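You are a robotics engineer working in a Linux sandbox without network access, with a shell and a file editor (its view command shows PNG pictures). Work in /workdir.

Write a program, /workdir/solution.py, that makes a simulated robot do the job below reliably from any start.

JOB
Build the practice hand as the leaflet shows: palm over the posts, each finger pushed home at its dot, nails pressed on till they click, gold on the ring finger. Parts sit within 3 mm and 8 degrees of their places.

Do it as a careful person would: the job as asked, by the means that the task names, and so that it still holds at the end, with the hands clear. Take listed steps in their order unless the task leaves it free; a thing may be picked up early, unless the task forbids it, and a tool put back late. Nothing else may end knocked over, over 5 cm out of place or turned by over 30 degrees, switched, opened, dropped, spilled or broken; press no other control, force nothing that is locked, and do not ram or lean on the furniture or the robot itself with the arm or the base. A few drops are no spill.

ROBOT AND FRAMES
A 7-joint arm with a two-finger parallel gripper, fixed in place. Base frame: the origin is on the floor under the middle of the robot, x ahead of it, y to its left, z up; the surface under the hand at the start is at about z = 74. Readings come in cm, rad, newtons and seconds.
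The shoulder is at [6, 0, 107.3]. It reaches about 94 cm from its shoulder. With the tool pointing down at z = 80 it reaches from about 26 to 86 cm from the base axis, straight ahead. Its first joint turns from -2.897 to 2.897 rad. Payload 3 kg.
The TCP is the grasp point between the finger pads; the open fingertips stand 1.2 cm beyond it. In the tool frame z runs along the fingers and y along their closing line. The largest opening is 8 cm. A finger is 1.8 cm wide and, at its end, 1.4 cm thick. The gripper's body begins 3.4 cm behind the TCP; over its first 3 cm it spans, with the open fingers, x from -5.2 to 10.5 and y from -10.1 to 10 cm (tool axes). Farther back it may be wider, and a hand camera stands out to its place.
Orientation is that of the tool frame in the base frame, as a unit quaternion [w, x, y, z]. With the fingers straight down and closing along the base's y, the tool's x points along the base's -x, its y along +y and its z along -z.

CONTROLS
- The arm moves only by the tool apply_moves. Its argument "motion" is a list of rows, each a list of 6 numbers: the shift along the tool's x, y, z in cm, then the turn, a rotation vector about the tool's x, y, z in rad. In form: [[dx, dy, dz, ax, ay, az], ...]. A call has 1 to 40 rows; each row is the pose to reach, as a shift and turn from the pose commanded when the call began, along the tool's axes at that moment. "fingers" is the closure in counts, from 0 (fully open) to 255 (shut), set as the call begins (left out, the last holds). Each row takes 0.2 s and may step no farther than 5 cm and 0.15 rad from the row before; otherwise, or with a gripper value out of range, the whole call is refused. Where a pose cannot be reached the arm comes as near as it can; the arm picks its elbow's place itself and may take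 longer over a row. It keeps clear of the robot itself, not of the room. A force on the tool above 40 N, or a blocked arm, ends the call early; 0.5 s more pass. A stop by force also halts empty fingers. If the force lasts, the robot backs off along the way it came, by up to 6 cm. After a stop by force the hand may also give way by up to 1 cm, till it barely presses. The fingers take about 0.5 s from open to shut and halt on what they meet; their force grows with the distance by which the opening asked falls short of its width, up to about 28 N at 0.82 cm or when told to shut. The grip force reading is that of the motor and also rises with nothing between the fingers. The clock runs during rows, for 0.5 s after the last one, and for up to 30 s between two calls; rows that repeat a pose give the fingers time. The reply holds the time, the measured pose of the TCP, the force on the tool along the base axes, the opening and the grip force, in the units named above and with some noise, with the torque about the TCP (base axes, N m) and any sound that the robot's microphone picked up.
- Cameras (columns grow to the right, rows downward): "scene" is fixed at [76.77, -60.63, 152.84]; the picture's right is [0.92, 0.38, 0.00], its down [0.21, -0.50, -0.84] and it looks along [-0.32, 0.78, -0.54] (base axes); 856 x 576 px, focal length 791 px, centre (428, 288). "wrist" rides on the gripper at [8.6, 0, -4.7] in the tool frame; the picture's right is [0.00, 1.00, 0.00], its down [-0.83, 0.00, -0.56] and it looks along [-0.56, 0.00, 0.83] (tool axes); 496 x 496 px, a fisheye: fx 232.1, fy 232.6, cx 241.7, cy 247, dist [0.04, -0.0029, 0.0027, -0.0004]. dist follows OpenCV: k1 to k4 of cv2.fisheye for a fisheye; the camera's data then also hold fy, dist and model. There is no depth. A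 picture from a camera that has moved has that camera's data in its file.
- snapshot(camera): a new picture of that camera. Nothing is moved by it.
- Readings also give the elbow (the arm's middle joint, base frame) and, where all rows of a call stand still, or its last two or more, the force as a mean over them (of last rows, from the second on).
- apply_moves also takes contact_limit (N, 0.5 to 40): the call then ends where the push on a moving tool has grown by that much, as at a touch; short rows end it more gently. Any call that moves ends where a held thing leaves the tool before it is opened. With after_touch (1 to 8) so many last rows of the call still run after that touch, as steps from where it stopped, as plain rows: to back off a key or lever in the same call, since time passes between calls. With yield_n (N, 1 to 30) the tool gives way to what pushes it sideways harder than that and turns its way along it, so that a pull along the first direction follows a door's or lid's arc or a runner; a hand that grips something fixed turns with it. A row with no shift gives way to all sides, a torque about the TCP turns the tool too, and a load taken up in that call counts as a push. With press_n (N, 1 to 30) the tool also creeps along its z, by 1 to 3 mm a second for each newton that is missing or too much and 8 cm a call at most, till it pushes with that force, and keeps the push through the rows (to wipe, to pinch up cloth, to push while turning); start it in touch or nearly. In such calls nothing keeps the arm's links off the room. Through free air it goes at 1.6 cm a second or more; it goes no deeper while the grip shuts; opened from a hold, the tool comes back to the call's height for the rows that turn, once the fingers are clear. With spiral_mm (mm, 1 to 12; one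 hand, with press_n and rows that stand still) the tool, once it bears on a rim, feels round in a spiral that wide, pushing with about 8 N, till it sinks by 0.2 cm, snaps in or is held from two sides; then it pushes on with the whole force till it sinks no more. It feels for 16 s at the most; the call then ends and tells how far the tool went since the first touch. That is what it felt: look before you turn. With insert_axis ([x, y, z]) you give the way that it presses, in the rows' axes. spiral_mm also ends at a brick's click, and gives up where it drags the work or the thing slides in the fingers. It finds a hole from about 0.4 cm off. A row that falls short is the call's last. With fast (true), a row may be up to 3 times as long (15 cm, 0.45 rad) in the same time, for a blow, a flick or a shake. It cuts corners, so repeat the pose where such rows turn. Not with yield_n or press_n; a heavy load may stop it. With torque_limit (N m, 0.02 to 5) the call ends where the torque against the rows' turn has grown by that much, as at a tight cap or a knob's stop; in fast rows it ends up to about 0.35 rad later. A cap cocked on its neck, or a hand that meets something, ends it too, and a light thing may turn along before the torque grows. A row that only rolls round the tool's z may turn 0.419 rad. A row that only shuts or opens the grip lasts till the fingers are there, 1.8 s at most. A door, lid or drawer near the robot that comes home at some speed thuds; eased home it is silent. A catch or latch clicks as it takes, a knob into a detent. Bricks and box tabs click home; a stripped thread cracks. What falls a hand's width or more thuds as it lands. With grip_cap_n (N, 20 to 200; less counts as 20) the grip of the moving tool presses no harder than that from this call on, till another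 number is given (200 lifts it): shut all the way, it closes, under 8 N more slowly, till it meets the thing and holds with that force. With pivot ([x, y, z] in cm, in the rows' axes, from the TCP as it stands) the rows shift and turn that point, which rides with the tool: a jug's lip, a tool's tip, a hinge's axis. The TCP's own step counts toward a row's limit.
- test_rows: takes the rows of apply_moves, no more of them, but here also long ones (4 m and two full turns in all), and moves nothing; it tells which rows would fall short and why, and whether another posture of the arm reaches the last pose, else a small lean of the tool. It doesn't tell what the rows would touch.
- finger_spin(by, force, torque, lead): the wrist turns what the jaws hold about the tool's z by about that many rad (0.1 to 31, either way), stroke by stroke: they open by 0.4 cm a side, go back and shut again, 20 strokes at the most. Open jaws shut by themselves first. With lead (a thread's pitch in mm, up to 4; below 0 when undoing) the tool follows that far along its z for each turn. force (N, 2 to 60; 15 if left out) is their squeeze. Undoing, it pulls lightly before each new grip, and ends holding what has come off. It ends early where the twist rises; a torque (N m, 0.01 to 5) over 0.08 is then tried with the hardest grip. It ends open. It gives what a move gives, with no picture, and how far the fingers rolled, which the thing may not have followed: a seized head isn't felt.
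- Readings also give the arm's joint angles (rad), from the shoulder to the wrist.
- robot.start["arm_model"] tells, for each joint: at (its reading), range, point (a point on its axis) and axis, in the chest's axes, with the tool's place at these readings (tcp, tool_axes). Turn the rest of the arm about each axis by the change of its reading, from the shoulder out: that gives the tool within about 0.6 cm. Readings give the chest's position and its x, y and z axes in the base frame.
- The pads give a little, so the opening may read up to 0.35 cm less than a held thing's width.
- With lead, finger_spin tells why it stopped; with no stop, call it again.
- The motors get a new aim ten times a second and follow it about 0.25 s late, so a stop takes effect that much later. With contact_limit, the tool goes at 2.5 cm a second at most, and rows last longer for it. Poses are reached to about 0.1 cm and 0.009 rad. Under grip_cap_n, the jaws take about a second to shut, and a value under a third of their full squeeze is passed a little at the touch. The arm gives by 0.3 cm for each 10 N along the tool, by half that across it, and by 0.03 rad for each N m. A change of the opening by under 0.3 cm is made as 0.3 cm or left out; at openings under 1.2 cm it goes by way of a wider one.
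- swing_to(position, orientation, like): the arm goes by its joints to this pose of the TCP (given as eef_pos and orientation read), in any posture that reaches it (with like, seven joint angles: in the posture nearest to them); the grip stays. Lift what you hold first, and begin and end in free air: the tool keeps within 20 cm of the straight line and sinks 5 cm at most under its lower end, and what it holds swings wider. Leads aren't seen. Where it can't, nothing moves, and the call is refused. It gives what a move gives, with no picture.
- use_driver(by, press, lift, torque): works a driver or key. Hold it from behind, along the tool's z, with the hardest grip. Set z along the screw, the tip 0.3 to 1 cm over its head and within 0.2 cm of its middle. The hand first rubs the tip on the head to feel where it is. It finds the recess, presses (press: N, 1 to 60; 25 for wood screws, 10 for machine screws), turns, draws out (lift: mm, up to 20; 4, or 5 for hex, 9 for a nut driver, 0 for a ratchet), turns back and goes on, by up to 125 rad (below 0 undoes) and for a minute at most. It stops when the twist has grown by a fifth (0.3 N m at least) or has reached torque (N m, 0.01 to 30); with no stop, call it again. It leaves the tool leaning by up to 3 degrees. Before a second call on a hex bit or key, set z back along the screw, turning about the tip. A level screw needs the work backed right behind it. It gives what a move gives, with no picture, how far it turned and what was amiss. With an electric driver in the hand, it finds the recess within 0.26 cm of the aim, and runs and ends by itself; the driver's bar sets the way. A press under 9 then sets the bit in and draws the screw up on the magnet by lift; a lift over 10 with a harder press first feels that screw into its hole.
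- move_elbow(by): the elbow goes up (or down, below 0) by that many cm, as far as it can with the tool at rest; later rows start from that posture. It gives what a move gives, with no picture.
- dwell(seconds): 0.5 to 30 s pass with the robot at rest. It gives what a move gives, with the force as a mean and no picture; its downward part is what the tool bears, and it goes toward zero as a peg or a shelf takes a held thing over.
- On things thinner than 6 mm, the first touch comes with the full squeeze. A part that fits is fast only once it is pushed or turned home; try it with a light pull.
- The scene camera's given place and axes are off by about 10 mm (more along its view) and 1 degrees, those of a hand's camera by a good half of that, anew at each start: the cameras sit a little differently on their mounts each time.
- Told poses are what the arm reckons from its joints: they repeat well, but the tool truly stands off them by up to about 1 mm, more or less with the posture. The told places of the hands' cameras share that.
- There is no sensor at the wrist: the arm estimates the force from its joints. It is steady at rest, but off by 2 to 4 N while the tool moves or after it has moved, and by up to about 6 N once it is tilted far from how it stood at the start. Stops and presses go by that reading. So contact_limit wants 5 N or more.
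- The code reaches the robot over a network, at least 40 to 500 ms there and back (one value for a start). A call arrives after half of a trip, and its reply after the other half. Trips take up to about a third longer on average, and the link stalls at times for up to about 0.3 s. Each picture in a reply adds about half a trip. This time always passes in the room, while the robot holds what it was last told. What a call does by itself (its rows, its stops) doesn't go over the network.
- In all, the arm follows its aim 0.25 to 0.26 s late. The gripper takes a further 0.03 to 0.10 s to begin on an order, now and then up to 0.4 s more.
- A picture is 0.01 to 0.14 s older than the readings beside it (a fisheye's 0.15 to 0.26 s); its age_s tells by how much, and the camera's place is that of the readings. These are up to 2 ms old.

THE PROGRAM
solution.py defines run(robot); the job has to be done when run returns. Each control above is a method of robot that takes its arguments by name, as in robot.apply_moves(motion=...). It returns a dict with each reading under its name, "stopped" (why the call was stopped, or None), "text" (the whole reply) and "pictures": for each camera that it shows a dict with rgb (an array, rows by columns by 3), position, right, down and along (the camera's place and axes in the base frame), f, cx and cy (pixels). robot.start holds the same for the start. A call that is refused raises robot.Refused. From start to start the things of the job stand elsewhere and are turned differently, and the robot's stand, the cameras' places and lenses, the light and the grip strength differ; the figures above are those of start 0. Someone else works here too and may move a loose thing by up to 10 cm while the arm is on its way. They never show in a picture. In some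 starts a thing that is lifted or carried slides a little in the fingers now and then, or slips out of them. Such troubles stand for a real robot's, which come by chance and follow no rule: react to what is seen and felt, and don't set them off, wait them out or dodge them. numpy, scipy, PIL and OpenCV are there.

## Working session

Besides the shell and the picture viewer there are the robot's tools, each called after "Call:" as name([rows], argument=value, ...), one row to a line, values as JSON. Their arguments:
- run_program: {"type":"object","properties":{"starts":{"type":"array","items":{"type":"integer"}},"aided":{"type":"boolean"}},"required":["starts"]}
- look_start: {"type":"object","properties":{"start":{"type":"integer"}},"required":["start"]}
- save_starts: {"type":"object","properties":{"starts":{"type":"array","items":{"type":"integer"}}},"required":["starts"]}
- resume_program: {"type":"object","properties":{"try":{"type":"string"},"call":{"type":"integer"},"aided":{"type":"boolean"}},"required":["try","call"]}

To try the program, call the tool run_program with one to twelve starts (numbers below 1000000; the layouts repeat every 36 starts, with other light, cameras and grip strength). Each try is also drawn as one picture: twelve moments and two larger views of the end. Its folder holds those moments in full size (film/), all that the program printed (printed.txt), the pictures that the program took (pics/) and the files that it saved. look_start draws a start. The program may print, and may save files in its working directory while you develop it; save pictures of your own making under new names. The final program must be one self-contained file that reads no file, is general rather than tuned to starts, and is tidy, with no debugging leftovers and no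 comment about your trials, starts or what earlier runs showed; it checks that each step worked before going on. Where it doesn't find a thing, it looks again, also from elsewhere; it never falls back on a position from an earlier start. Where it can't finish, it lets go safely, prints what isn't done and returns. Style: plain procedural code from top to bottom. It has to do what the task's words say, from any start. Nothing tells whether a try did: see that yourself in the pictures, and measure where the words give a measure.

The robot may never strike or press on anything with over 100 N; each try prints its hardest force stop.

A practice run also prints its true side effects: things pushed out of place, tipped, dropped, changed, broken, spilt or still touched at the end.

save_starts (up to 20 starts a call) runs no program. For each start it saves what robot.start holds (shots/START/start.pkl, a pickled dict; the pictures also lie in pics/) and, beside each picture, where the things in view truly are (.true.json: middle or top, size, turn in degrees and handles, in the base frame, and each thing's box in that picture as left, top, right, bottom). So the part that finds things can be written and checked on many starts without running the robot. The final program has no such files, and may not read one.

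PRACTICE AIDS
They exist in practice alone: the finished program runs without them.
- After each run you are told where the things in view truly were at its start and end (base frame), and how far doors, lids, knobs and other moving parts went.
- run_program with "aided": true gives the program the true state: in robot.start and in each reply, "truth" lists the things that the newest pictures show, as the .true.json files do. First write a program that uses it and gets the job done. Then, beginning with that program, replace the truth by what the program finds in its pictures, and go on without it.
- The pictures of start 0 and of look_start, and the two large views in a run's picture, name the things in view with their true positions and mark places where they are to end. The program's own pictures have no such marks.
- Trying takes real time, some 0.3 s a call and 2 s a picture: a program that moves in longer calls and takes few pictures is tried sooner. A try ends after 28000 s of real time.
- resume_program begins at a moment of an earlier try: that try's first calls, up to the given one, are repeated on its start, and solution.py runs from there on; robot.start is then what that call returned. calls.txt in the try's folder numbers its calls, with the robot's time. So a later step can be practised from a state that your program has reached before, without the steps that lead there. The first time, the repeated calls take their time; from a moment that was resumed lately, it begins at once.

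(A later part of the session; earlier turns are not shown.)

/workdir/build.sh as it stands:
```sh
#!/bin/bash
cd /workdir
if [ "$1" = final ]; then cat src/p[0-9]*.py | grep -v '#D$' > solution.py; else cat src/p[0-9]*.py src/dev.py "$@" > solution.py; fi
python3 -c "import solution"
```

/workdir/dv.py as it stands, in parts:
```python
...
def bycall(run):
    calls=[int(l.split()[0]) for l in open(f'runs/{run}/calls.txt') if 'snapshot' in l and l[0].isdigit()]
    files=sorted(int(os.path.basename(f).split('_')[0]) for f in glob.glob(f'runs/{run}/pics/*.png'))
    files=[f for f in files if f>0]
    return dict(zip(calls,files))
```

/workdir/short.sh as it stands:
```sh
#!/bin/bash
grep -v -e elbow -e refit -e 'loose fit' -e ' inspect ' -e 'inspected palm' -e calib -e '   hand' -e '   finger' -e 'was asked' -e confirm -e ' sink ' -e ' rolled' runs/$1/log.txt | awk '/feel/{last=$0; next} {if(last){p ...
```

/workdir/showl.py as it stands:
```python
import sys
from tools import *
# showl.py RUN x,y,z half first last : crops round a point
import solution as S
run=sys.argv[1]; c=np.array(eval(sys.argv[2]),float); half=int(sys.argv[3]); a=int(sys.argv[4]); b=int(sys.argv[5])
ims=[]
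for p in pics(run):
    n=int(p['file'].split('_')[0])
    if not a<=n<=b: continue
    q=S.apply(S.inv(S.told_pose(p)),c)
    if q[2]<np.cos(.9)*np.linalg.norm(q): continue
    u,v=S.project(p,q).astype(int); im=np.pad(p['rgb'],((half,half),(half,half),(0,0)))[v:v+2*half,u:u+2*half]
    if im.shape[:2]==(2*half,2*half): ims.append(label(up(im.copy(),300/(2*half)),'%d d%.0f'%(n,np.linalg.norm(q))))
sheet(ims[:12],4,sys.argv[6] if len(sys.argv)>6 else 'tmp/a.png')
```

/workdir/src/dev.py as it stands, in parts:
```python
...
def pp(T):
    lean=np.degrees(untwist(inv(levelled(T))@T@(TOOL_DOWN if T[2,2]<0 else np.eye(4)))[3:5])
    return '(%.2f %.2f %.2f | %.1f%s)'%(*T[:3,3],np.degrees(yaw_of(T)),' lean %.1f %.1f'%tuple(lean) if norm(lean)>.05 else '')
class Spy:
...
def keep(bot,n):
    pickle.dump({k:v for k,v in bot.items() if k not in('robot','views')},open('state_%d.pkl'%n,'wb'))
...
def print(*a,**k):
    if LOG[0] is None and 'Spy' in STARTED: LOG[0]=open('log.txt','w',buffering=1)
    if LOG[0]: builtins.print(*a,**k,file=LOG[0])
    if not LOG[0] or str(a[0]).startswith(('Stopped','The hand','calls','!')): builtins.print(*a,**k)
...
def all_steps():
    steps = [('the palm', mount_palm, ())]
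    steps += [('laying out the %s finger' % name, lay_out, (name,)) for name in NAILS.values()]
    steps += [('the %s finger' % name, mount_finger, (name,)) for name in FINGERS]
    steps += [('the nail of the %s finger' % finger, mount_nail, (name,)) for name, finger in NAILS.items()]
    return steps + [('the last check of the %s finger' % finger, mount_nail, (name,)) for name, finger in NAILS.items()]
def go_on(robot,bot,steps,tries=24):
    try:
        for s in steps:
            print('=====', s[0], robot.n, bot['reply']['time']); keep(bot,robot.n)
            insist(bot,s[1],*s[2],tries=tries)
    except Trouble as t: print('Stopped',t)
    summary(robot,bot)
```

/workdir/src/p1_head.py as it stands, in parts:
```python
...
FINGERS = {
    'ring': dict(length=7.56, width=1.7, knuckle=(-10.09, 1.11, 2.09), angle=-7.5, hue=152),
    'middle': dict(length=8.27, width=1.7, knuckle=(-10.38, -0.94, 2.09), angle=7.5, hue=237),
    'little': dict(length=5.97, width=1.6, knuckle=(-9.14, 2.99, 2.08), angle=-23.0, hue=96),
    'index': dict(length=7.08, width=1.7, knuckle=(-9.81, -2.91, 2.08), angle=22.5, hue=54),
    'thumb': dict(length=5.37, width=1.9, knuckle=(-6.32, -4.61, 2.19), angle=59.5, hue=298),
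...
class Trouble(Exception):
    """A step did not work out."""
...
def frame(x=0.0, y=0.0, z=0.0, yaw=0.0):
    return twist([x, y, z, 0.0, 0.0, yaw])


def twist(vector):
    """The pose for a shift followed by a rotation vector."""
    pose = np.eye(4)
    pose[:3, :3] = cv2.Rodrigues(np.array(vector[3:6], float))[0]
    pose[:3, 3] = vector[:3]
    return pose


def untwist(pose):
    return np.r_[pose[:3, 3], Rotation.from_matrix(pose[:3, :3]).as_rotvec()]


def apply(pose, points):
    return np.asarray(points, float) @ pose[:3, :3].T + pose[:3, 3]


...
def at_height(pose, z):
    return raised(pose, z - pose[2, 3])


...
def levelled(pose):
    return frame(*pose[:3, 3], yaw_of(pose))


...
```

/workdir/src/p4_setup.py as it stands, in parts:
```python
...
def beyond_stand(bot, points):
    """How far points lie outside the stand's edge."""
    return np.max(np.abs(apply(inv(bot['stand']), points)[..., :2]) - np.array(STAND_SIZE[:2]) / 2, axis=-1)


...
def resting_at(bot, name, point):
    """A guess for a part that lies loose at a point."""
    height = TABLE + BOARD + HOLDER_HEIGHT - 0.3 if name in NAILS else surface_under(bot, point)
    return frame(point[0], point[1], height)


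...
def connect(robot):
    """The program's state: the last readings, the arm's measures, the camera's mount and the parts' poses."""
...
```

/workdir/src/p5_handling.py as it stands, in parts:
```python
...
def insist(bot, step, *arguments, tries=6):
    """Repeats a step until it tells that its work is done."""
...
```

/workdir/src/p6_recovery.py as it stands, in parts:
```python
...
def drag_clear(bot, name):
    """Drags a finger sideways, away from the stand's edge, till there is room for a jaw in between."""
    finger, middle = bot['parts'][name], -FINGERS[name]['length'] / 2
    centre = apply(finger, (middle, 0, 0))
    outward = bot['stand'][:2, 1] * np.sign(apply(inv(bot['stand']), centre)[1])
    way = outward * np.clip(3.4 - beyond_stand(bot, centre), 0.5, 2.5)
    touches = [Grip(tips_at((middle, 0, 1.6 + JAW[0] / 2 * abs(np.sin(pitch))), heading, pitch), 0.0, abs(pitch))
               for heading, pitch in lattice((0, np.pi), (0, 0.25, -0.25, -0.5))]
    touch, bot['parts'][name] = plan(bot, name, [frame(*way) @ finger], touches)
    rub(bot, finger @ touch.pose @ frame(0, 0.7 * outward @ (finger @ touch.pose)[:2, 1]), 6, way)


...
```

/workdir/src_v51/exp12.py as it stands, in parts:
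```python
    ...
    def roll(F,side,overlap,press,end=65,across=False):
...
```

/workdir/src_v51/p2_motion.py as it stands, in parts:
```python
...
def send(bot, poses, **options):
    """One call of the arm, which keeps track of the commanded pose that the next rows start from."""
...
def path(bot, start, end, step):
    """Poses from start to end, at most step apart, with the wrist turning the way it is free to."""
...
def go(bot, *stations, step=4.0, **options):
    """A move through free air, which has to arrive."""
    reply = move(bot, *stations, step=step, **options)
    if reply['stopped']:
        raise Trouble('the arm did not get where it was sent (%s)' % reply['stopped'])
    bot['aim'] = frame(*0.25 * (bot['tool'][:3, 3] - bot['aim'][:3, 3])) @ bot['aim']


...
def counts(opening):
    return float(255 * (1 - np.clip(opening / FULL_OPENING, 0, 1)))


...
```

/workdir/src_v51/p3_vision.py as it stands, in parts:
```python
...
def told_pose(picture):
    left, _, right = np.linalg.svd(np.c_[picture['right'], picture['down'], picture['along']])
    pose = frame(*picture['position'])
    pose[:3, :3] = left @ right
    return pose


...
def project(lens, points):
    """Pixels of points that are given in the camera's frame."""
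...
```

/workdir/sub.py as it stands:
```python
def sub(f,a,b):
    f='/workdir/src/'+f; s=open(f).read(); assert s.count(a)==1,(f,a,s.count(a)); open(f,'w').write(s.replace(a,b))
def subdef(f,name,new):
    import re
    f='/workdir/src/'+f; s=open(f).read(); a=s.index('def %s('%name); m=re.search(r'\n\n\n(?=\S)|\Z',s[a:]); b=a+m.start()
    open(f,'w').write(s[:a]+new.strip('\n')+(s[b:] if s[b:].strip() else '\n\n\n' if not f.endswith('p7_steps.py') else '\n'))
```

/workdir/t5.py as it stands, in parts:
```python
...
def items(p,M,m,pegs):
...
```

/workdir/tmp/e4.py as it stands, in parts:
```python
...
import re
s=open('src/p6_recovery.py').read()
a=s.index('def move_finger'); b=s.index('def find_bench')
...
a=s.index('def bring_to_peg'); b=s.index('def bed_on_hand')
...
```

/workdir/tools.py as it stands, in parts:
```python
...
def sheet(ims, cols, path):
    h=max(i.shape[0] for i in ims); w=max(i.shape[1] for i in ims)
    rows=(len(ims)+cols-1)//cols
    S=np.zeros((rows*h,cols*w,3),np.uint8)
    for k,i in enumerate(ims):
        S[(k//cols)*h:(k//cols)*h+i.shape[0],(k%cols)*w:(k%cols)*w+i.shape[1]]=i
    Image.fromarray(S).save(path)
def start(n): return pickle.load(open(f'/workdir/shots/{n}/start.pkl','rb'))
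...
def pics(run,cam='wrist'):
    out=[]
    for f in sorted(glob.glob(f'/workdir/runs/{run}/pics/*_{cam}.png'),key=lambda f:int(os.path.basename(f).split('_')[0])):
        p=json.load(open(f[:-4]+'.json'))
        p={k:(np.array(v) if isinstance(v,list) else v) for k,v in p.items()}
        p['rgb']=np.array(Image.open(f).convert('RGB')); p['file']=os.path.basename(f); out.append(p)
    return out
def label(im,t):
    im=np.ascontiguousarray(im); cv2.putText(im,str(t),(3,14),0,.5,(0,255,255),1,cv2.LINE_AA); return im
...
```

Call:
run_program(starts=[10,20])

```text
start 10: the program ran to its end; ended at 1289 s after 628 calls; force stops 0; side effects: none; picture: runs/058_start10/film.png
truly, at the start (base frame, cm): practice stand middle [40.3, 43.1, 76.2], turned -46.0 degrees; practice palm middle [57.4, 27.7, 75.9], turned -43.0 degrees; practice ring finger middle [14.6, 73.5, 75.4], turned -43.0 degrees; practice thumb middle [17.8, 70.2, 75.4], turned -50.0 degrees; practice middle finger middle [20.7, 67.2, 75.4], turned -46.0 degrees; practice little finger middle [23.6, 64.3, 75.4], turned -41.0 degrees; practice index finger middle [26.8, 61.0, 75.4], turned -48.0 degrees; practice nail middle [59.4, 15.2, 76.0], turned -43.0 degrees; practice nail middle [61.9, 17.9, 76.0], turned -43.0 degrees; practice nail middle [64.3, 20.5, 76.0], turned -43.0 degrees; practice nail middle [66.8, 23.1, 76.0], turned -43.0 degrees; practice nail middle [69.2, 25.8, 76.0], turned -43.0 degrees; palm board middle [59.4, 25.8, 75.0], turned -43.0 degrees
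truly, at the end (base frame, cm): practice stand middle [40.3, 43.1, 76.2], turned -46.0 degrees; practice palm middle [42.8, 45.6, 76.7], turned -46.0 degrees; practice ring finger middle [33.7, 40.9, 76.1], turned -53.0 degrees; practice thumb middle [44.7, 38.7, 76.1], turned 14.0 degrees; practice middle finger middle [35.4, 38.1, 76.1], turned -38.0 degrees; practice little finger middle [33.2, 44.2, 76.1], turned -69.0 degrees; practice index finger middle [38.5, 36.9, 76.1], turned -23.0 degrees; practice nail middle [60.8, 13.5, 76.0], turned -66.0 degrees; practice nail middle [63.3, 15.9, 75.8], turned -61.0 degrees; practice nail middle [65.8, 18.6, 75.8], turned -63.0 degrees; practice nail middle [68.3, 21.3, 75.8], turned -68.0 degrees; practice nail middle [70.8, 23.8, 75.8], turned -65.0 degrees; practice hand leaflet middle [59.5, 66.9, 87.3], turned -53.0 degrees; palm board middle [61.2, 23.9, 75.0], turned -44.0 degrees; finger board middle [20.7, 67.2, 74.3], turned -46.0 degrees
! laid thumb after 73 s
! laid index after 454 s
! laid middle after 229 s
! laid ring after 73 s
! laid little after 65 s
calls 628 pics 160 sim 1288.7 real 1312

start 20: the program ran to its end; ended at 893 s after 421 calls; force stops 0; side effects: none; picture: runs/058_start20/film.png
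truly, at the start (base frame, cm): practice stand middle [34.4, 51.9, 76.2], turned -48.0 degrees; practice palm middle [51.3, 35.2, 75.9], turned -51.0 degrees; practice ring finger middle [10.0, 84.5, 75.4], turned -46.0 degrees; practice thumb middle [13.0, 81.0, 75.4], turned -53.0 degrees; practice middle finger middle [15.8, 77.9, 75.4], turned -49.0 degrees; practice little finger middle [18.5, 74.8, 75.4], turned -44.0 degrees; practice index finger middle [23.6, 70.4, 75.4], turned 166.0 degrees; practice nail middle [51.4, 22.6, 76.0], turned -51.0 degrees; practice nail middle [54.2, 24.9, 76.0], turned -51.0 degrees; practice nail middle [57.0, 27.1, 76.0], turned -51.0 degrees; practice nail middle [59.8, 29.4, 76.0], turned -51.0 degrees; practice nail middle [62.7, 31.6, 76.0], turned -51.0 degrees; palm board middle [53.0, 33.1, 75.0], turned -51.0 degrees
truly, at the end (base frame, cm): practice stand middle [34.4, 51.9, 76.2], turned -48.0 degrees; practice palm middle [36.9, 54.2, 76.7], turned -49.0 degrees; practice ring finger middle [27.6, 49.9, 76.1], turned -55.0 degrees; practice thumb middle [38.5, 47.3, 76.1], turned 11.0 degrees; practice middle finger middle [29.3, 47.0, 76.1], turned -40.0 degrees; practice little finger middle [27.3, 53.3, 76.1], turned -71.0 degrees; practice index finger middle [32.3, 45.8, 76.1], turned -26.0 degrees; practice nail middle [52.6, 21.9, 76.0], turned -59.0 degrees; practice nail middle [55.3, 24.2, 76.0], turned -63.0 degrees; practice nail middle [58.2, 26.3, 75.8], turned -29.0 degrees; practice nail middle [60.8, 28.7, 75.8], turned -41.0 degrees; practice nail middle [63.5, 31.2, 76.0], turned -58.0 degrees; practice hand leaflet middle [54.3, 70.1, 87.3], turned -43.0 degrees; palm board middle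 [53.8, 32.3, 75.0], turned -49.0 degrees; finger board middle [15.6, 78.0, 74.3], turned -49.0 degrees
! laid thumb after 74 s
! laid index after 76 s
! laid middle after 171 s
! laid ring after 79 s
! laid little after 72 s
calls 421 pics 111 sim 892.9 real 956
```

```bash
cd /workdir && ./short.sh 058_start10 | grep -v -e pushed -e 'set down' | awk '/the ring finger/{exit} 1' | sed 's/ lean.*//; s/turn 0 //; s/ \[.*//' | grep -v 'plan.*cost [0-2]\.'; ./short.sh 058_start20 | grep -e rubbed -e dropped -e Trying -e feel
```

```text
===== dropped thumb 65 (-1.71 -13.59 0.50 | -1.2)
   inspected thumb  (51.04 33.85 74.05 | 39.8) 
   plan thumb cost 47.4 own 0.0 slide 0.0 (-2.98 0.00 1.55 | -0.0)
      feel
   rubbed
   inspected thumb  (52.35 32.38 73.99 | 40.6) 
   gripped thumb 1.71 (-0.05 -0.01 -0.22 | 0.1
! laid thumb after 73 s
   inspected index  (29.41 63.31 74.56 | 42.3) 
   gripped index 1.5 (0.01 -0.03 0.02 | 0.1
===== dropped index 113 (-3.98 13.21 0.50 | 0.8)
   inspected index UPSET (29.81 53.89 74.30 | 51.0) 
   plan index cost 35.0 own 0.0 slide 0.0 (-3.84 0.00 1.55 | -0.0)
      feel
   rubbed
   search index 0.99 (20.94 44.42 74.60 | -128.1)
   inspected index UPSET (25.30 50.00 74.30 | 51.7) 
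   plan index cost 35.0 own 0.0 slide 0.0 (-3.84 0.00 1.55 | -0.0)
      feel
   rubbed
   inspected index UPSET (25.77 49.73 74.30 | 48.6) 
   plan index cost 35.0 own 0.0 slide 0.0 (-3.84 0.00 1.55 | -0.0)
      feel
   rubbed
   inspected index UPSET (26.33 49.24 74.30 | 46.0) 
   plan index cost 35.0 own 0.0 slide 0.0 (-3.84 0.00 1.55 | -0.0)
      feel
   rubbed
   inspected index UPSET (26.71 48.62 74.30 | 44.9) 
   plan index cost 35.0 own 0.0 slide 0.0 (-3.84 0.00 1.55 | -0.0)
      feel
   rubbed
   inspected index UPSET (26.05 49.39 74.30 | 44.1) 
   plan index cost 35.0 own 0.0 slide 0.0 (-3.84 0.00 1.55 | -0.0)
      feel
   rubbed
   inspected index UPSET (25.16 50.28 74.30 | 43.5) 
   gripped index 1.5 (-0.01 0.03 0.00 | -0.2
   inspected index UPSET (43.13 33.43 75.30 | 43.9) 
   inspected index UPSET (45.04 31.42 75.30 | 39.1) 
   gripped index 1.44 (-0.01 -0.02 0.06 | -0.1
   inspected index UPSET (42.98 33.47 75.30 | 43.9) 
   inspected index  (44.38 31.61 75.30 | 39.7) 
   gripped index 1.5 (0.04 -0.04 0.01 | -0.1
! laid index after 454 s
   inspected middle  (23.67 70.02 74.56 | 44.2) 
   gripped middle 1.5 (-0.04 -0.02 0.07 | 0.0
===== dropped middle 344 (-0.41 -13.52 0.50 | 2.2)
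   inspected middle UPSET (53.77 34.20 74.30 | 42.0) 
   gripped middle 1.4 (0.07 0.01 0.02 | -0.1
   inspected middle UPSET (43.36 33.87 75.30 | 43.8) 
   inspected middle UPSET (45.11 32.01 75.30 | 38.0) 
   gripped middle 1.54 (0.03 0.01 0.06 | -0.1
   inspected middle UPSET (43.34 33.94 75.30 | 44.4) 
   inspected middle UPSET (45.18 32.01 75.30 | 40.7) 
   gripped middle 1.44 (0.01 -0.02 0.03 | -0.1
   inspected middle UPSET (43.46 33.87 75.30 | 44.1) 
   inspected middle  (44.80 32.03 75.35 | 40.9) 
   gripped middle 1.5 (-0.02 0.06 -0.04 | 0.3
! laid middle after 229 s
   inspected ring  (17.16 76.16 74.56 | 47.1) 
   gripped ring 1.47 (0.03 -0.01 0.01 | 0.1
===== dropped ring 464 (-6.54 13.25 0.50 | -1.3)
   inspected ring  (28.41 51.45 74.03 | 45.6) 
   plan ring cost 48.5 own 0.0 slide 0.0 (-4.08 0.00 1.55 | -0.0)
      feel
   rubbed
   inspected ring  (27.18 52.74 73.99 | 45.6) 
   gripped ring 1.47 (-0.03 -0.03 0.01 | 0.0
! laid ring after 73 s
   inspected little  (25.57 66.45 74.55 | 49.2) 
   gripped little 1.36 (-0.06 -0.04 -0.01 | -0.0
===== dropped little 510 (-5.24 -13.48 0.50 | 3.0)
   inspected little  (48.89 29.77 73.99 | 29.7) 
   plan little cost 50.6 own 0.0 slide 0.0 (-3.28 0.00 1.55 | -0.0)
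      feel
   rubbed
   inspected little  (49.55 29.03 74.01 | 29.9) 
   gripped little 1.36 (0.00 -0.01 -0.24 | 0.1
! laid little after 65 s
===== dropped thumb 66 (-5.44 -13.64 0.50 | -3.3)
      feel [0.03 0.01 0.98] [-2.2 -0.6  8.1] [-0.03 -0.  ]
   rubbed [-1.5, 1.3, 7.2] None
===== dropped index 115 (-3.47 13.10 0.50 | -1.6)
      feel [-0.    0.02  0.9 ] [ 1.  -0.7  6.4] [-0.01 -0.03]
   rubbed [3.1, -1.6, 6.8] None
===== dropped middle 162 (-1.90 -13.25 0.50 | -2.5)
===== dropped ring 253 (-1.93 13.45 0.50 | 1.0)
      feel [0.03 0.05 0.91] [-0.6 -0.9  8. ] [-0.06 -0.07]
   rubbed [3.3, -2.1, 6.8] None
===== dropped little 301 (-0.65 -13.68 0.50 | -1.8)
      feel [ 0.02 -0.06  0.93] [ 1.8 -1.7  7.1] [-0.01  0.04]
   rubbed [-0.9, 0.7, 7.2] None
```

```bash
cd /workdir && awk '/dropped index/{p=1} p' runs/058_start10/log.txt | grep -e feel -e rubbed -e ' rolled' -e '#' | head -60 | awk '/feel/{a=b; b=$0; next} {if(b){print a; print b; a=b=""} print}' | cut -c1-100; python3 - <<'E'
from dv import *
b=bycall('058_start10'); print([(c,f) for c,f in b.items() if 113<c<240])
E
```

```text
   rolled index [0.98 0.96] (25.36 48.39 74.29 | -129.0)
      feel [-0.04  0.    0.11] [ 1.3 -0.2 -1.4] [0. 0.]
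      feel [-0.04  0.    0.01] [ 1.7 -0.3 -1.4] [0. 0.]
   rubbed [1.2, -1.7, -1.4] None
   rolled index [0.48 0.46] (22.75 46.94 73.13 | -129.8)
   rolled index [1. 1.] (25.30 50.00 74.27 | 51.7)
      feel [-0.01  0.    0.73] [-0.1 -1.4  6. ] [0. 0.]
      feel [-0.03  0.03  0.72] [-0.4 -2.3  8.3] [ 0.01 -0.02]
   rubbed [-3.2, -6.7, 13.4] None
   rolled index [1.   0.99] (25.77 49.73 74.19 | 48.6)
      feel [-0.03  0.    0.72] [-0.8 -1.7  5. ] [0. 0.]
      feel [-0.05  0.03  0.72] [-1.2 -2.   7.4] [ 0.01 -0.02]
   rubbed [-2.3, -5.5, 13.3] None
   rolled index [0.99 0.99] (21.42 44.14 74.30 | -134.0)
      feel [0.02 0.04 0.73] [-0.6 -1.4  4.9] [0. 0.]
      feel [0.02 0.03 0.73] [-0.3 -0.5  6.9] [-0.02 -0.04]
   rubbed [-2.5, 0.0, 9.9] None
   rolled index [0.99 0.99] (21.70 43.63 74.28 | -135.1)
      feel [-0.03  0.04  0.75] [-0.2 -1.1  4.7] [0. 0.]
      feel [ 0.03 -0.01  0.74] [-0.8 -0.5  6.5] [ 0.02 -0.04]
   rubbed [0.3, -1.3, 3.7] None
[(115, 141), (117, 143), (119, 146), (121, 148), (140, 169), (142, 172), (144, 174), (146, 176), (148, 178), (150, 181), (152, 183), (167, 199), (169, 202), (171, 204), (173, 206), (188, 223), (190, 225), (192, 227), (194, 229), (210, 247), (212, 249), (214, 251), (216, 253), (232, 271), (234, 273), (236, 275), (238, 277)]
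```

```bash
cd /workdir && python3 - <<'E'
from dv import *
P={int(p['file'].split('_')[0]):p for p in pics('058_start10')}
ims=[]
for n in (141,169,176,199,223,247,271,273):
    p=P[n]; u,v=project(p,apply(inv(told_pose(p)),(25,48.5,75))).astype(int); h=150
    ims.append(label(np.pad(p['rgb'],((h,h),(h,h),(0,0)))[v:v+2*h,u:u+2*h].copy(),str(n)))
sheet(ims,4,'tmp/a.png')
E
```

```text
(no output)
```

View /workdir/tmp/a.png

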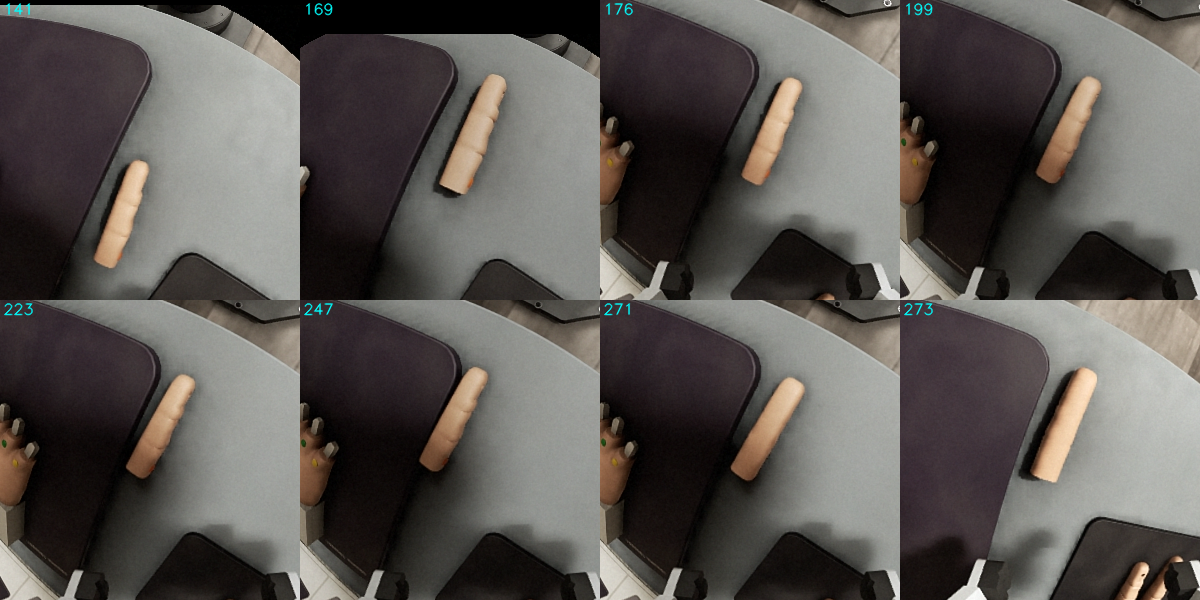

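```bash
cd /workdir && cat > tmp/e5.py <<'E'
from sub import *
sub('p6_recovery.py','''till there is room for a jaw in between."""''','''till a jaw fits in between. One on its side needs a full roll."""''')
sub('p6_recovery.py',"way = outward * np.clip(3.4 - beyond_stand(bot, centre), 0.5, 2.5)","way = outward * (2.5 if bot['upset'][name] else np.clip(3.3 - beyond_stand(bot, centre), 0.5, 2.5))")
E
PYTHONPATH=. python3 tmp/e5.py
cat > src/exp26.py <<'E'
def run(robot):
    global carry
    robot=Spy(robot); bot=connect(robot); rng=np.random.default_rng(int(abs(robot.start['eef_pos'][0])*100)+SEED)
    for s in (find_stand,calibrate,take_stock,mount_palm): insist(bot,s)
    real=carry; done=set()
    def carry(bot,name,held,pose):
        if name in done: return real(bot,name,held,pose)
        done.add(name); end=at_height(pose,78.2)@inv(held); c=frame(-FINGERS[name]['length']/2)
        go(bot,at_height(bot['aim'],end[2,3]),step=1)
        way=path(bot,bot['aim'],end,.5); i=int(len(way)*rng.uniform(.05,1)**1.5)
        go(bot,way[i]@twist([0,0,0,rng.uniform(-.2,.2),0,0]),step=2.5)
        send(bot,[w@twist([0,0,0,*untwist(inv(way[i])@bot['aim'])[3:]]) for w in (way+way[-1:]*9)[i+2:i+8:2]],fingers=counts(4)); bot['holding']=None
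        bot['parts'][name]=at_height(levelled(bot['tool']@held),resting_at(bot,name,bot['tool'][:3,3])[2,3])
        print('===== dropped',name,robot.n,pp(inv(bot['stand'])@bot['parts'][name]@c)); keep(bot,robot.n)
        raise Trouble('dropped on purpose')
    go_on(robot,bot,all_steps()[1:11],24)
SEED=0
E
./build.sh src/exp26.py
```

```text
(no output)
```

Call:
run_program(starts=[19,23,4,16])

```text
start 19: the program ran to its end; ended at 942 s after 432 calls; force stops 0; side effects: none; picture: runs/059_start19/film.png
truly, at the start (base frame, cm): practice stand middle [45.5, 48.1, 76.2], turned -44.0 degrees; practice palm middle [61.0, 30.9, 75.9], turned -49.0 degrees; practice ring finger middle [19.9, 78.6, 75.4], turned -38.0 degrees; practice thumb middle [23.4, 75.6, 75.4], turned -45.0 degrees; practice middle finger middle [26.6, 72.9, 75.4], turned -41.0 degrees; practice little finger middle [29.7, 70.2, 75.4], turned -36.0 degrees; practice index finger middle [34.8, 67.7, 75.4], turned 145.0 degrees; practice nail middle [61.6, 18.4, 76.0], turned -49.0 degrees; practice nail middle [64.3, 20.7, 76.0], turned -49.0 degrees; practice nail middle [67.0, 23.1, 76.0], turned -49.0 degrees; practice nail middle [69.8, 25.4, 76.0], turned -49.0 degrees; practice nail middle [72.5, 27.7, 76.0], turned -49.0 degrees; palm board middle [62.8, 28.9, 75.0], turned -49.0 degrees
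truly, at the end (base frame, cm): practice stand middle [45.5, 48.1, 76.2], turned -44.0 degrees; practice palm middle [48.0, 50.6, 76.7], turned -43.0 degrees; practice ring finger middle [39.1, 45.4, 76.1], turned -51.0 degrees; practice thumb middle [50.4, 43.8, 76.1], turned 17.0 degrees; practice middle finger middle [41.0, 42.8, 76.1], turned -37.0 degrees; practice little finger middle [38.5, 48.8, 76.1], turned -67.0 degrees; practice index finger middle [44.2, 41.7, 76.1], turned -20.0 degrees; practice nail middle [61.6, 18.4, 76.0], turned -49.0 degrees; practice nail middle [64.3, 20.7, 76.0], turned -49.0 degrees; practice nail middle [67.0, 23.1, 76.0], turned -49.0 degrees; practice nail middle [69.8, 25.4, 76.0], turned -49.0 degrees; practice nail middle [72.5, 27.7, 76.0], turned -49.0 degrees; practice hand leaflet middle [58.8, 71.9, 87.3], turned -43.0 degrees; palm board middle [62.8, 28.9, 75.0], turned -49.0 degrees; finger board middle [26.6, 72.9, 74.3], turned -41.0 degrees
calls 432 pics 125 sim 941.3 real 934

start 23: the program ran to its end; ended at 819 s after 441 calls; force stops 0; side effects: none; picture: runs/059_start23/film.png
truly, at the start (base frame, cm): practice stand middle [33.1, 53.8, 76.2], turned -43.0 degrees; practice palm middle [49.2, 35.9, 75.9], turned 140.0 degrees; practice ring finger middle [5.9, 82.5, 75.4], turned -32.0 degrees; practice thumb middle [9.7, 79.9, 75.4], turned -39.0 degrees; practice middle finger middle [13.1, 77.5, 75.4], turned -35.0 degrees; practice little finger middle [16.4, 75.1, 75.4], turned -30.0 degrees; practice index finger middle [25.3, 73.1, 74.8], turned -34.0 degrees; practice nail middle [52.1, 22.1, 76.0], turned -43.0 degrees; practice nail middle [54.5, 24.8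, 76.0], turned -43.0 degrees; practice nail middle [57.0, 27.4, 76.0], turned -43.0 degrees; practice nail middle [59.4, 30.1, 76.0], turned -43.0 degrees; practice nail middle [61.8, 32.7, 76.0], turned -43.0 degrees; finger board middle [13.1, 77.5, 74.3], turned -35.0 degrees
truly, at the end (base frame, cm): practice stand middle [33.1, 53.8, 76.2], turned -43.0 degrees; practice palm middle [35.5, 56.3, 76.7], turned -44.0 degrees; practice ring finger middle [26.6, 51.2, 76.1], turned -50.0 degrees; practice thumb middle [37.7, 49.5, 76.1], turned 16.0 degrees; practice middle finger middle [28.5, 48.4, 76.1], turned -35.0 degrees; practice little finger middle [26.0, 54.6, 76.1], turned -67.0 degrees; practice index finger middle [31.6, 47.5, 76.1], turned -20.0 degrees; practice nail middle [52.1, 22.1, 76.0], turned -43.0 degrees; practice nail middle [54.5, 24.8, 76.0], turned -43.0 degrees; practice nail middle [57.0, 27.4, 76.0], turned -43.0 degrees; practice nail middle [59.4, 30.1, 76.0], turned -43.0 degrees; practice nail middle [61.8, 32.7, 76.0], turned -43.0 degrees; practice hand leaflet middle [47.7, 78.2, 87.3], turned -52.0 degrees; palm board middle [52.0, 32.7, 75.0], turned -43.0 degrees; finger board middle [13.0, 77.4, 74.3], turned -34.0 degrees
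calls 441 pics 127 sim 818.4 real 889

start 4: the program ran to its end; ended at 600 s after 318 calls; force stops 0; side effects: none; picture: runs/059_start4/film.png
truly, at the start (base frame, cm): practice stand middle [38.7, 37.1, 76.2], turned -45.0 degrees; practice palm middle [55.7, 17.6, 75.9], turned -32.0 degrees; practice ring finger middle [10.4, 62.6, 75.4], turned -32.0 degrees; practice thumb middle [14.1, 60.0, 75.4], turned -39.0 degrees; practice middle finger middle [17.5, 57.6, 75.4], turned -35.0 degrees; practice little finger middle [20.9, 55.3, 75.4], turned -30.0 degrees; practice index finger middle [27.0, 52.5, 75.4], turned 58.0 degrees; practice nail middle [60.1, 5.8, 76.0], turned -32.0 degrees; practice nail middle [62.0, 8.8, 76.0], turned -32.0 degrees; practice nail middle [63.9, 11.9, 76.0], turned -32.0 degrees; practice nail middle [65.8, 15.0, 76.0], turned -32.0 degrees; practice nail middle [67.7, 18.1, 76.0], turned -32.0 degrees; palm board middle [58.1, 16.1, 75.0], turned -32.0 degrees
truly, at the end (base frame, cm): practice stand middle [38.7, 37.1, 76.2], turned -45.0 degrees; practice palm middle [41.1, 39.5, 76.7], turned -46.0 degrees; practice ring finger middle [32.1, 34.6, 76.1], turned -51.0 degrees; practice thumb middle [43.2, 32.6, 76.1], turned 13.0 degrees; practice middle finger middle [34.0, 31.9, 76.1], turned -36.0 degrees; practice little finger middle [31.6, 38.1, 76.1], turned -68.0 degrees; practice index finger middle [37.0, 30.8, 76.1], turned -22.0 degrees; practice nail middle [60.1, 5.8, 76.0], turned -32.0 degrees; practice nail middle [62.0, 8.8, 76.0], turned -32.0 degrees; practice nail middle [63.9, 11.9, 76.0], turned -32.0 degrees; practice nail middle [65.8, 15.0, 76.0],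 turned -32.0 degrees; practice nail middle [67.7, 18.1, 76.0], turned -32.0 degrees; practice hand leaflet middle [58.2, 56.5, 87.3], turned -45.0 degrees; palm board middle [58.1, 16.1, 75.0], turned -32.0 degrees; finger board middle [17.5, 57.6, 74.3], turned -35.0 degrees
calls 318 pics 96 sim 599.8 real 643

start 16: the program ran to its end; ended at 917 s after 455 calls; force stops 0; side effects: none; picture: runs/059_start16/film.png
truly, at the start (base frame, cm): practice stand middle [52.3, 52.8, 76.2], turned -46.0 degrees; practice palm middle [69.3, 32.8, 75.9], turned -24.0 degrees; practice ring finger middle [26.8, 79.9, 75.4], turned -50.0 degrees; practice thumb middle [29.5, 76.3, 75.4], turned -57.0 degrees; practice middle finger middle [32.1, 73.0, 75.4], turned -53.0 degrees; practice little finger middle [34.5, 69.7, 75.4], turned -48.0 degrees; practice index finger middle [41.2, 69.0, 75.4], turned 120.0 degrees; practice nail middle [75.3, 21.7, 76.0], turned -24.0 degrees; practice nail middle [76.7, 25.0, 76.0], turned -24.0 degrees; practice nail middle [78.2, 28.3, 76.0], turned -24.0 degrees; practice nail middle [79.6, 31.6, 76.0], turned -24.0 degrees; practice nail middle [81.1, 34.9, 76.0], turned -24.0 degrees
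truly, at the end (base frame, cm): practice stand middle [52.3, 52.8, 76.2], turned -46.0 degrees; practice palm middle [54.9, 55.1, 76.7], turned -46.0 degrees; practice ring finger middle [45.7, 50.4, 76.1], turned -53.0 degrees; practice thumb middle [56.9, 48.2, 76.1], turned 13.0 degrees; practice middle finger middle [47.5, 47.6, 76.1], turned -38.0 degrees; practice little finger middle [45.3, 53.8, 76.1], turned -70.0 degrees; practice index finger middle [50.6, 46.5, 76.1], turned -23.0 degrees; practice nail middle [75.3, 21.7, 76.0], turned -24.0 degrees; practice nail middle [76.7, 25.0, 76.0], turned -24.0 degrees; practice nail middle [78.2, 28.3, 76.0], turned -24.0 degrees; practice nail middle [79.6, 31.6, 76.0], turned -24.0 degrees; practice nail middle [81.1, 34.9, 76.0], turned -24.0 degrees; practice hand leaflet middle [74.7, 73.9, 87.3], turned -39.0 degrees; palm board middle [71.8, 31.7, 75.0], turned -24.0 degrees; finger board middle [32.1, 73.0, 74.3], turned -53.0 degrees
calls 455 pics 128 sim 916.6 real 943
```

```bash
cd /workdir && for s in 19 23 4 16; do echo "## $s"; ./short.sh 059_start$s | grep -e dropped -e Trying -e rubbed -e search -e Stopped -e 'limit' | grep -v purpose | sed 's/=====//' | cut -c1-80; grep -c UPSET runs/059_start$s/log.txt; grep -c pushed runs/059_start$s/log.txt; done; cp -r src src_v59
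```

```text
## 19
 dropped thumb 65 (1.91 28.83 -0.70 | 10.3)
   search thumb 0.99 (24.26 75.78 74.60 | 67.0)
 dropped index 135 (-5.05 7.05 0.00 | 64.1)
 dropped middle 167 (-8.03 3.18 0.00 | 6.3)
 dropped ring 198 (-9.14 4.30 0.00 | -6.6)
   search ring 1.0 (30.62 46.22 75.30 | -131.8)
 dropped little 327 (2.88 23.14 -0.70 | 2.3)
8
5
## 23
 dropped thumb 67 (-8.79 1.90 0.00 | 58.1)
 dropped index 101 (-4.32 6.41 0.00 | 19.1)
Trying again: the jaws met something on the way down to the index
 dropped middle 144 (-1.50 19.28 -0.70 | 9.8)
 dropped ring 265 (-4.95 17.86 -0.70 | 1.6)
Trying again: the little is not where it was
   search little 0.71 (9.04 84.72 74.60 | 95.5)
 dropped little 330 (1.55 30.93 -0.70 | 36.7)
   search little 0.81 (1.96 81.39 74.60 | 108.1)
7
5
## 4
 dropped thumb 74 (-4.39 20.21 -0.70 | 28.9)
 dropped index 106 (-4.69 8.72 0.00 | 53.2)
   search index 0.43 (21.69 44.28 75.30 | 116.2)
   search index 0.32 (47.71 -2.63 74.60 | -63.2)
   search index 0.85 (24.08 39.56 74.60 | -64.4)
 dropped middle 149 (-1.67 25.27 -0.70 | 9.9)
 dropped ring 182 (-7.99 9.15 0.00 | -3.3)
 dropped little 213 (-1.16 20.93 -0.70 | 5.1)
0
5
## 16
 dropped thumb 74 (-2.24 25.85 -0.70 | 6.5)
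 dropped index 107 (-3.10 10.44 0.00 | 91.5)
   search index 0.98 (46.45 63.41 75.30 | -14.3)
 dropped middle 208 (-2.10 24.46 -0.70 | -4.5)
 dropped ring 241 (-7.82 8.82 0.00 | -8.4)
 dropped little 334 (-3.60 16.49 -0.70 | -11.8)
   rubbed [1.6, -3.3, 5.6] None
8
5
```

```bash
cd /workdir && cat > src/exp28.py <<'E'
def run(robot):
    global carry
    robot=Spy(robot); bot=connect(robot); rng=np.random.default_rng(int(abs(robot.start['eef_pos'][0])*100)+SEED)
    for s in (find_stand,calibrate,take_stock): insist(bot,s)
    real=carry; done=[]
    def carry(bot,name,held,pose):
        if len(done)>=3: return real(bot,name,held,pose)
        done.append(name); end=pose@inv(held)
        go(bot,at_height(bot['aim'],end[2,3]),step=1)
        way=path(bot,bot['aim'],end,.5); i=int(len(way)*rng.uniform(.2,.9))
        go(bot,way[i],step=2.5)
        send(bot,(way+way[-1:]*9)[i+2:i+8:2],fingers=0); bot['holding']=None
        bot['parts'][name]=at_height(levelled(bot['tool']@held),resting_at(bot,name,bot['tool'][:3,3])[2,3])
        print('===== dropped',name,robot.n,pp(inv(bot['stand'])@bot['parts'][name])); keep(bot,robot.n)
        raise Trouble('dropped on purpose')
    go_on(robot,bot,all_steps()[0:1],16)
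SEED=0
E
./build.sh src/exp28.py
```

```text
(no output)
```

Call:
run_program(starts=[0,3,12,22])

```text
start 0: the program ran to its end; ended at 180 s after 102 calls; force stops 0; side effects: none; picture: runs/060_start0/film.png
truly, at the start (base frame, cm): practice stand middle [35.7, 43.9, 76.2], turned -52.0 degrees; practice palm middle [51.4, 21.8, 75.9], turned 162.0 degrees; practice ring finger middle [11.5, 71.2, 75.4], turned -40.0 degrees; practice thumb middle [14.8, 68.1, 75.4], turned -47.0 degrees; practice middle finger middle [17.9, 65.3, 75.4], turned -43.0 degrees; practice little finger middle [20.9, 62.5, 75.4], turned -38.0 degrees; practice index finger middle [24.3, 59.4, 75.4], turned -45.0 degrees; practice nail middle [56.8, 10.0, 76.0], turned -32.0 degrees; practice nail middle [58.7, 13.1, 76.0], turned -32.0 degrees; practice nail middle [60.6, 16.1, 76.0], turned -32.0 degrees; practice nail middle [62.5, 19.2, 76.0], turned -32.0 degrees; practice nail middle [64.5, 22.2, 76.0], turned -32.0 degrees; palm board middle [54.8, 20.4, 75.0], turned -32.0 degrees; finger board middle [17.9, 65.3, 74.3], turned -43.0 degrees
truly, at the end (base frame, cm): practice stand middle [35.7, 43.9, 76.2], turned -52.0 degrees; practice palm middle [38.0, 44.4, 78.5], turned -52.0 degrees; practice ring finger middle [11.5, 71.2, 75.4], turned -40.0 degrees; practice thumb middle [14.8, 68.1, 75.4], turned -47.0 degrees; practice middle finger middle [17.9, 65.3, 75.4], turned -43.0 degrees; practice little finger middle [20.9, 62.5, 75.4], turned -38.0 degrees; practice index finger middle [24.3, 59.4, 75.4], turned -45.0 degrees; practice nail middle [56.8, 10.0, 76.0], turned -32.0 degrees; practice nail middle [58.7,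 13.1, 76.0], turned -32.0 degrees; practice nail middle [60.6, 16.1, 76.0], turned -32.0 degrees; practice nail middle [62.5, 19.2, 76.0], turned -32.0 degrees; practice nail middle [64.5, 22.2, 76.0], turned -32.0 degrees; practice hand leaflet middle [53.2, 67.6, 87.3], turned -37.0 degrees; finger board middle [17.9, 65.3, 74.3], turned -43.0 degrees; palm board middle [54.8, 20.4, 75.0], turned -32.0 degrees
Stopped the palm is not to be found
calls 102 pics 40 sim 179.6 real 175

start 3: the program crashed; ended at 225 s after 118 calls; force stops 0; side effects: none; picture: runs/060_start3/film.png
truly, at the start (base frame, cm): practice stand middle [51.3, 44.2, 76.2], turned -45.0 degrees; practice palm middle [66.5, 25.2, 75.9], turned -176.0 degrees; practice ring finger middle [27.5, 73.7, 75.4], turned -44.0 degrees; practice thumb middle [30.7, 70.4, 75.4], turned -51.0 degrees; practice middle finger middle [33.6, 67.3, 75.4], turned -47.0 degrees; practice little finger middle [36.4, 64.3, 75.4], turned -42.0 degrees; practice index finger middle [39.4, 58.8, 75.4], turned 27.0 degrees; practice nail middle [68.4, 11.7, 76.0], turned -52.0 degrees; practice nail middle [71.2, 13.9, 76.0], turned -52.0 degrees; practice nail middle [74.0, 16.1, 76.0], turned -52.0 degrees; practice nail middle [76.8, 18.3, 76.0], turned -52.0 degrees; practice nail middle [79.7, 20.6, 76.0], turned -52.0 degrees; palm board middle [70.0, 22.1, 75.0], turned -52.0 degrees
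truly, at the end (base frame, cm): practice stand middle [51.3, 44.2, 76.2], turned -45.0 degrees; practice palm middle [66.5, 25.2, 75.9], turned -176.0 degrees; practice ring finger middle [27.5, 73.7, 75.4], turned -44.0 degrees; practice thumb middle [30.7, 70.4, 75.4], turned -51.0 degrees; practice middle finger middle [33.6, 67.3, 75.4], turned -47.0 degrees; practice little finger middle [36.4, 64.3, 75.4], turned -42.0 degrees; practice index finger middle [39.4, 58.8, 75.4], turned 27.0 degrees; practice nail middle [68.4, 11.7, 76.0], turned -52.0 degrees; practice nail middle [71.2, 13.9, 76.0], turned -52.0 degrees; practice nail middle [74.0, 16.1, 76.0], turned -52.0 degrees; practice nail middle [76.8, 18.3, 76.0], turned -52.0 degrees; practice nail middle [79.7, 20.6, 76.0], turned -52.0 degrees; palm board middle [70.0, 22.1, 75.0], turned -52.0 degrees; practice hand leaflet middle [66.8, 68.6, 87.3], turned -50.0 degrees
Traceback (most recent call last):
  File "solution.py", line 1831, in run
    for s in (find_stand,calibrate,take_stock): insist(bot,s)
                                                ~~~~~~^^^^^^^
  File "solution.py", line 1238, in insist
    raise Trouble(reason)
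<run_path>.Trouble: the palm was not seen well enough to calibrate the camera

start 12: the program ran to its end; ended at 147 s after 83 calls; force stops 0; side effects: none; picture: runs/060_start12/film.png
truly, at the start (base frame, cm): practice stand middle [46.3, 44.5, 76.2], turned -46.0 degrees; practice palm middle [67.0, 29.3, 75.9], turned -39.0 degrees; practice ring finger middle [24.1, 78.5, 75.4], turned -46.0 degrees; practice thumb middle [27.1, 75.0, 75.4], turned -53.0 degrees; practice middle finger middle [29.9, 71.9, 75.4], turned -49.0 degrees; practice little finger middle [32.6, 68.8, 75.4], turned -44.0 degrees; practice index finger middle [35.3, 62.8, 75.4], turned 98.0 degrees; practice nail middle [69.9, 17.1, 76.0], turned -39.0 degrees; practice nail middle [72.2, 19.9, 76.0], turned -39.0 degrees; practice nail middle [74.4, 22.7, 76.0], turned -39.0 degrees; practice nail middle [76.7, 25.5, 76.0], turned -39.0 degrees; practice nail middle [78.9, 28.3, 76.0], turned -39.0 degrees; finger board middle [29.9, 71.9, 74.3], turned -49.0 degrees
truly, at the end (base frame, cm): practice stand middle [46.3, 44.5, 76.2], turned -46.0 degrees; practice palm middle [49.7, 45.4, 78.3], turned -39.0 degrees; practice ring finger middle [24.1, 78.5, 75.4], turned -46.0 degrees; practice thumb middle [27.1, 75.0, 75.4], turned -53.0 degrees; practice middle finger middle [29.9, 71.9, 75.4], turned -49.0 degrees; practice little finger middle [32.6, 68.8, 75.4], turned -44.0 degrees; practice index finger middle [35.3, 62.8, 75.4], turned 98.0 degrees; practice nail middle [69.9, 17.1, 76.0], turned -39.0 degrees; practice nail middle [72.2, 19.9, 76.0], turned -39.0 degrees; practice nail middle [74.4, 22.7, 76.0], turned -39.0 degrees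; practice nail middle [76.7, 25.5, 76.0], turned -39.0 degrees; practice nail middle [78.9, 28.3, 76.0], turned -39.0 degrees; practice hand leaflet middle [66.5, 64.7, 87.3], turned -47.0 degrees; palm board middle [69.1, 27.6, 75.0], turned -39.0 degrees; finger board middle [29.9, 71.9, 74.3], turned -49.0 degrees
Stopped the palm is not to be found
calls 83 pics 34 sim 147.2 real 140

start 22: the program ran to its end; ended at 593 s after 295 calls; force stops 0; side effects: none; picture: runs/060_start22/film.png
truly, at the start (base frame, cm): practice stand middle [37.8, 44.6, 76.2], turned -46.0 degrees; practice palm middle [58.1, 29.6, 75.9], turned -51.0 degrees; practice ring finger middle [10.1, 70.9, 75.4], turned -25.0 degrees; practice thumb middle [14.2, 68.8, 75.4], turned -32.0 degrees; practice middle finger middle [17.9, 66.9, 75.4], turned -28.0 degrees; practice little finger middle [21.5, 64.9, 75.4], turned -23.0 degrees; practice index finger middle [26.6, 60.9, 75.4], turned 164.0 degrees; practice nail middle [58.4, 17.0, 76.0], turned -51.0 degrees; practice nail middle [61.1, 19.3, 76.0], turned -51.0 degrees; practice nail middle [63.9, 21.6, 76.0], turned -51.0 degrees; practice nail middle [66.7, 23.8, 76.0], turned -51.0 degrees; practice nail middle [69.5, 26.1, 76.0], turned -51.0 degrees; palm board middle [59.8, 27.5, 75.0], turned -51.0 degrees
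truly, at the end (base frame, cm): practice stand middle [37.4, 44.2, 76.2], turned -45.0 degrees; practice palm middle [43.7, 42.8, 76.7], turned -46.0 degrees; practice ring finger middle [10.1, 70.9, 75.4], turned -25.0 degrees; practice thumb middle [14.2, 68.8, 75.4], turned -32.0 degrees; practice middle finger middle [17.9, 66.9, 75.4], turned -28.0 degrees; practice little finger middle [21.5, 64.9, 75.4], turned -23.0 degrees; practice index finger middle [26.6, 60.9, 75.4], turned 164.0 degrees; practice nail middle [58.4, 17.0, 76.0], turned -51.0 degrees; practice nail middle [61.1, 19.3, 76.0], turned -51.0 degrees; practice nail middle [63.9, 21.6, 76.0], turned -51.0 degrees; practice nail middle [66.7, 23.8, 76.0], turned -51.0 degrees; practice nail middle [69.5, 26.1, 76.0], turned -51.0 degrees; practice hand leaflet middle [58.9, 68.4, 87.3], turned -47.0 degrees; palm board middle [59.8, 27.5, 75.0], turned -51.0 degrees; finger board middle [17.8, 66.8, 74.3], turned -28.0 degrees
Stopped the jaws met something on the way down to the palm
calls 295 pics 109 sim 592.8 real 518
```

```bash
cd /workdir && head -42 runs/060_start3/log.txt | grep -v elbow | cut -c1-110; python3 showl.py 060_start3 66.5,25.2,76 150 6 30 tmp/a.png
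```

```text
stand 0.89 (51.86 43.86 75.30 | 44.7) 
stand 0.86 (52.01 43.60 75.30 | 44.4) 
   search palm 0.64 (67.50 20.62 74.60 | -85.4)
calib 0 0.59 0.33 (67.43 20.61 73.66 | -87.7 lean 0.8 7.3)
calib 0 0.39 0.54 (67.59 20.83 75.34 | -86.9 lean 6.1 7.2)
calib 0 0.49 0.39 (67.05 20.34 74.89 | -89.6 lean 1.7 9.9)
calib 0 0.38 0.3 (67.27 20.93 75.00 | -97.5 lean 15.4 0.8)
calib -60 0.44 0.48 (67.94 20.90 74.80 | -87.1 lean 3.7 -2.1)
calib 0 0.61 0.63 (67.52 19.95 76.43 | -89.1 lean 6.0 -5.3)
calib 60 0.56 0.35 (68.17 20.80 73.55 | -87.7 lean 1.8 10.8)
calib 120 0.57 0.5 (67.88 21.35 73.48 | -92.0 lean 1.1 12.1)
Trying again: the palm was not seen well enough to calibrate the camera
   search palm 0.64 (67.48 20.59 74.60 | -85.5)
calib 0 0.58 0.32 (67.46 20.58 73.78 | -87.5 lean 0.7 6.0)
calib 0 0.39 0.6 (67.55 20.83 75.30 | -87.5 lean 7.3 7.6)
calib 0 0.49 0.43 (67.13 20.30 74.82 | -89.8 lean 3.7 9.4)
calib 0 0.39 0.35 (67.08 20.95 75.42 | -98.0 lean 16.1 -2.4)
calib -60 0.44 0.47 (67.88 20.90 74.80 | -87.1 lean 1.4 -1.6)
calib 0 0.61 0.59 (67.44 19.93 76.60 | -89.9 lean 7.9 -6.6)
calib 60 0.55 0.42 (68.19 20.82 73.31 | -88.1 lean 2.4 13.9)
calib 120 0.57 0.47 (67.86 21.41 73.35 | -92.7 lean 2.3 13.1)
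Trying again: the palm was not seen well enough to calibrate the camera
   search palm 0.64 (67.46 20.58 74.60 | -85.4)
calib 0 0.58 0.41 (67.47 20.82 72.68 | -90.1 lean 4.0 19.0)
calib 0 0.38 0.39 (68.41 20.67 75.24 | -84.1 lean 8.5 3.9)
calib 0 0.48 0.39 (67.07 20.33 74.83 | -89.8 lean 2.8 9.8)
calib 0 0.38 0.32 (67.22 20.95 75.35 | -97.0 lean 15.1 -1.7)
calib -60 0.43 0.56 (66.94 21.11 75.24 | -86.4 lean 1.4 8.9)
calib 0 0.62 0.45 (68.58 20.53 75.02 | -87.9 lean 7.2 -4.5)
calib 60 0.55 0.47 (68.22 20.95 72.94 | -88.8 lean 2.9 21.2)
calib 120 0.57 0.48 (69.10 20.20 76.58 | -86.4 lean -0.5 -0.1)
Trying again: the palm was not seen well enough to calibrate the camera
   search palm 0.64 (67.49 20.58 74.60 | -85.4)
calib 0 0.59 0.45 (67.51 20.87 72.52 | -91.3 lean 5.0 23.2)
calib 0 0.39 0.4 (68.42 20.67 75.27 | -84.1 lean 9.4 4.2)
calib 0 0.49 0.39 (67.11 20.34 74.78 | -90.2 lean 4.3 9.8)
calib 0 0.38 0.32 (67.28 20.88 74.94 | -97.1 lean 15.7 1.5)
```

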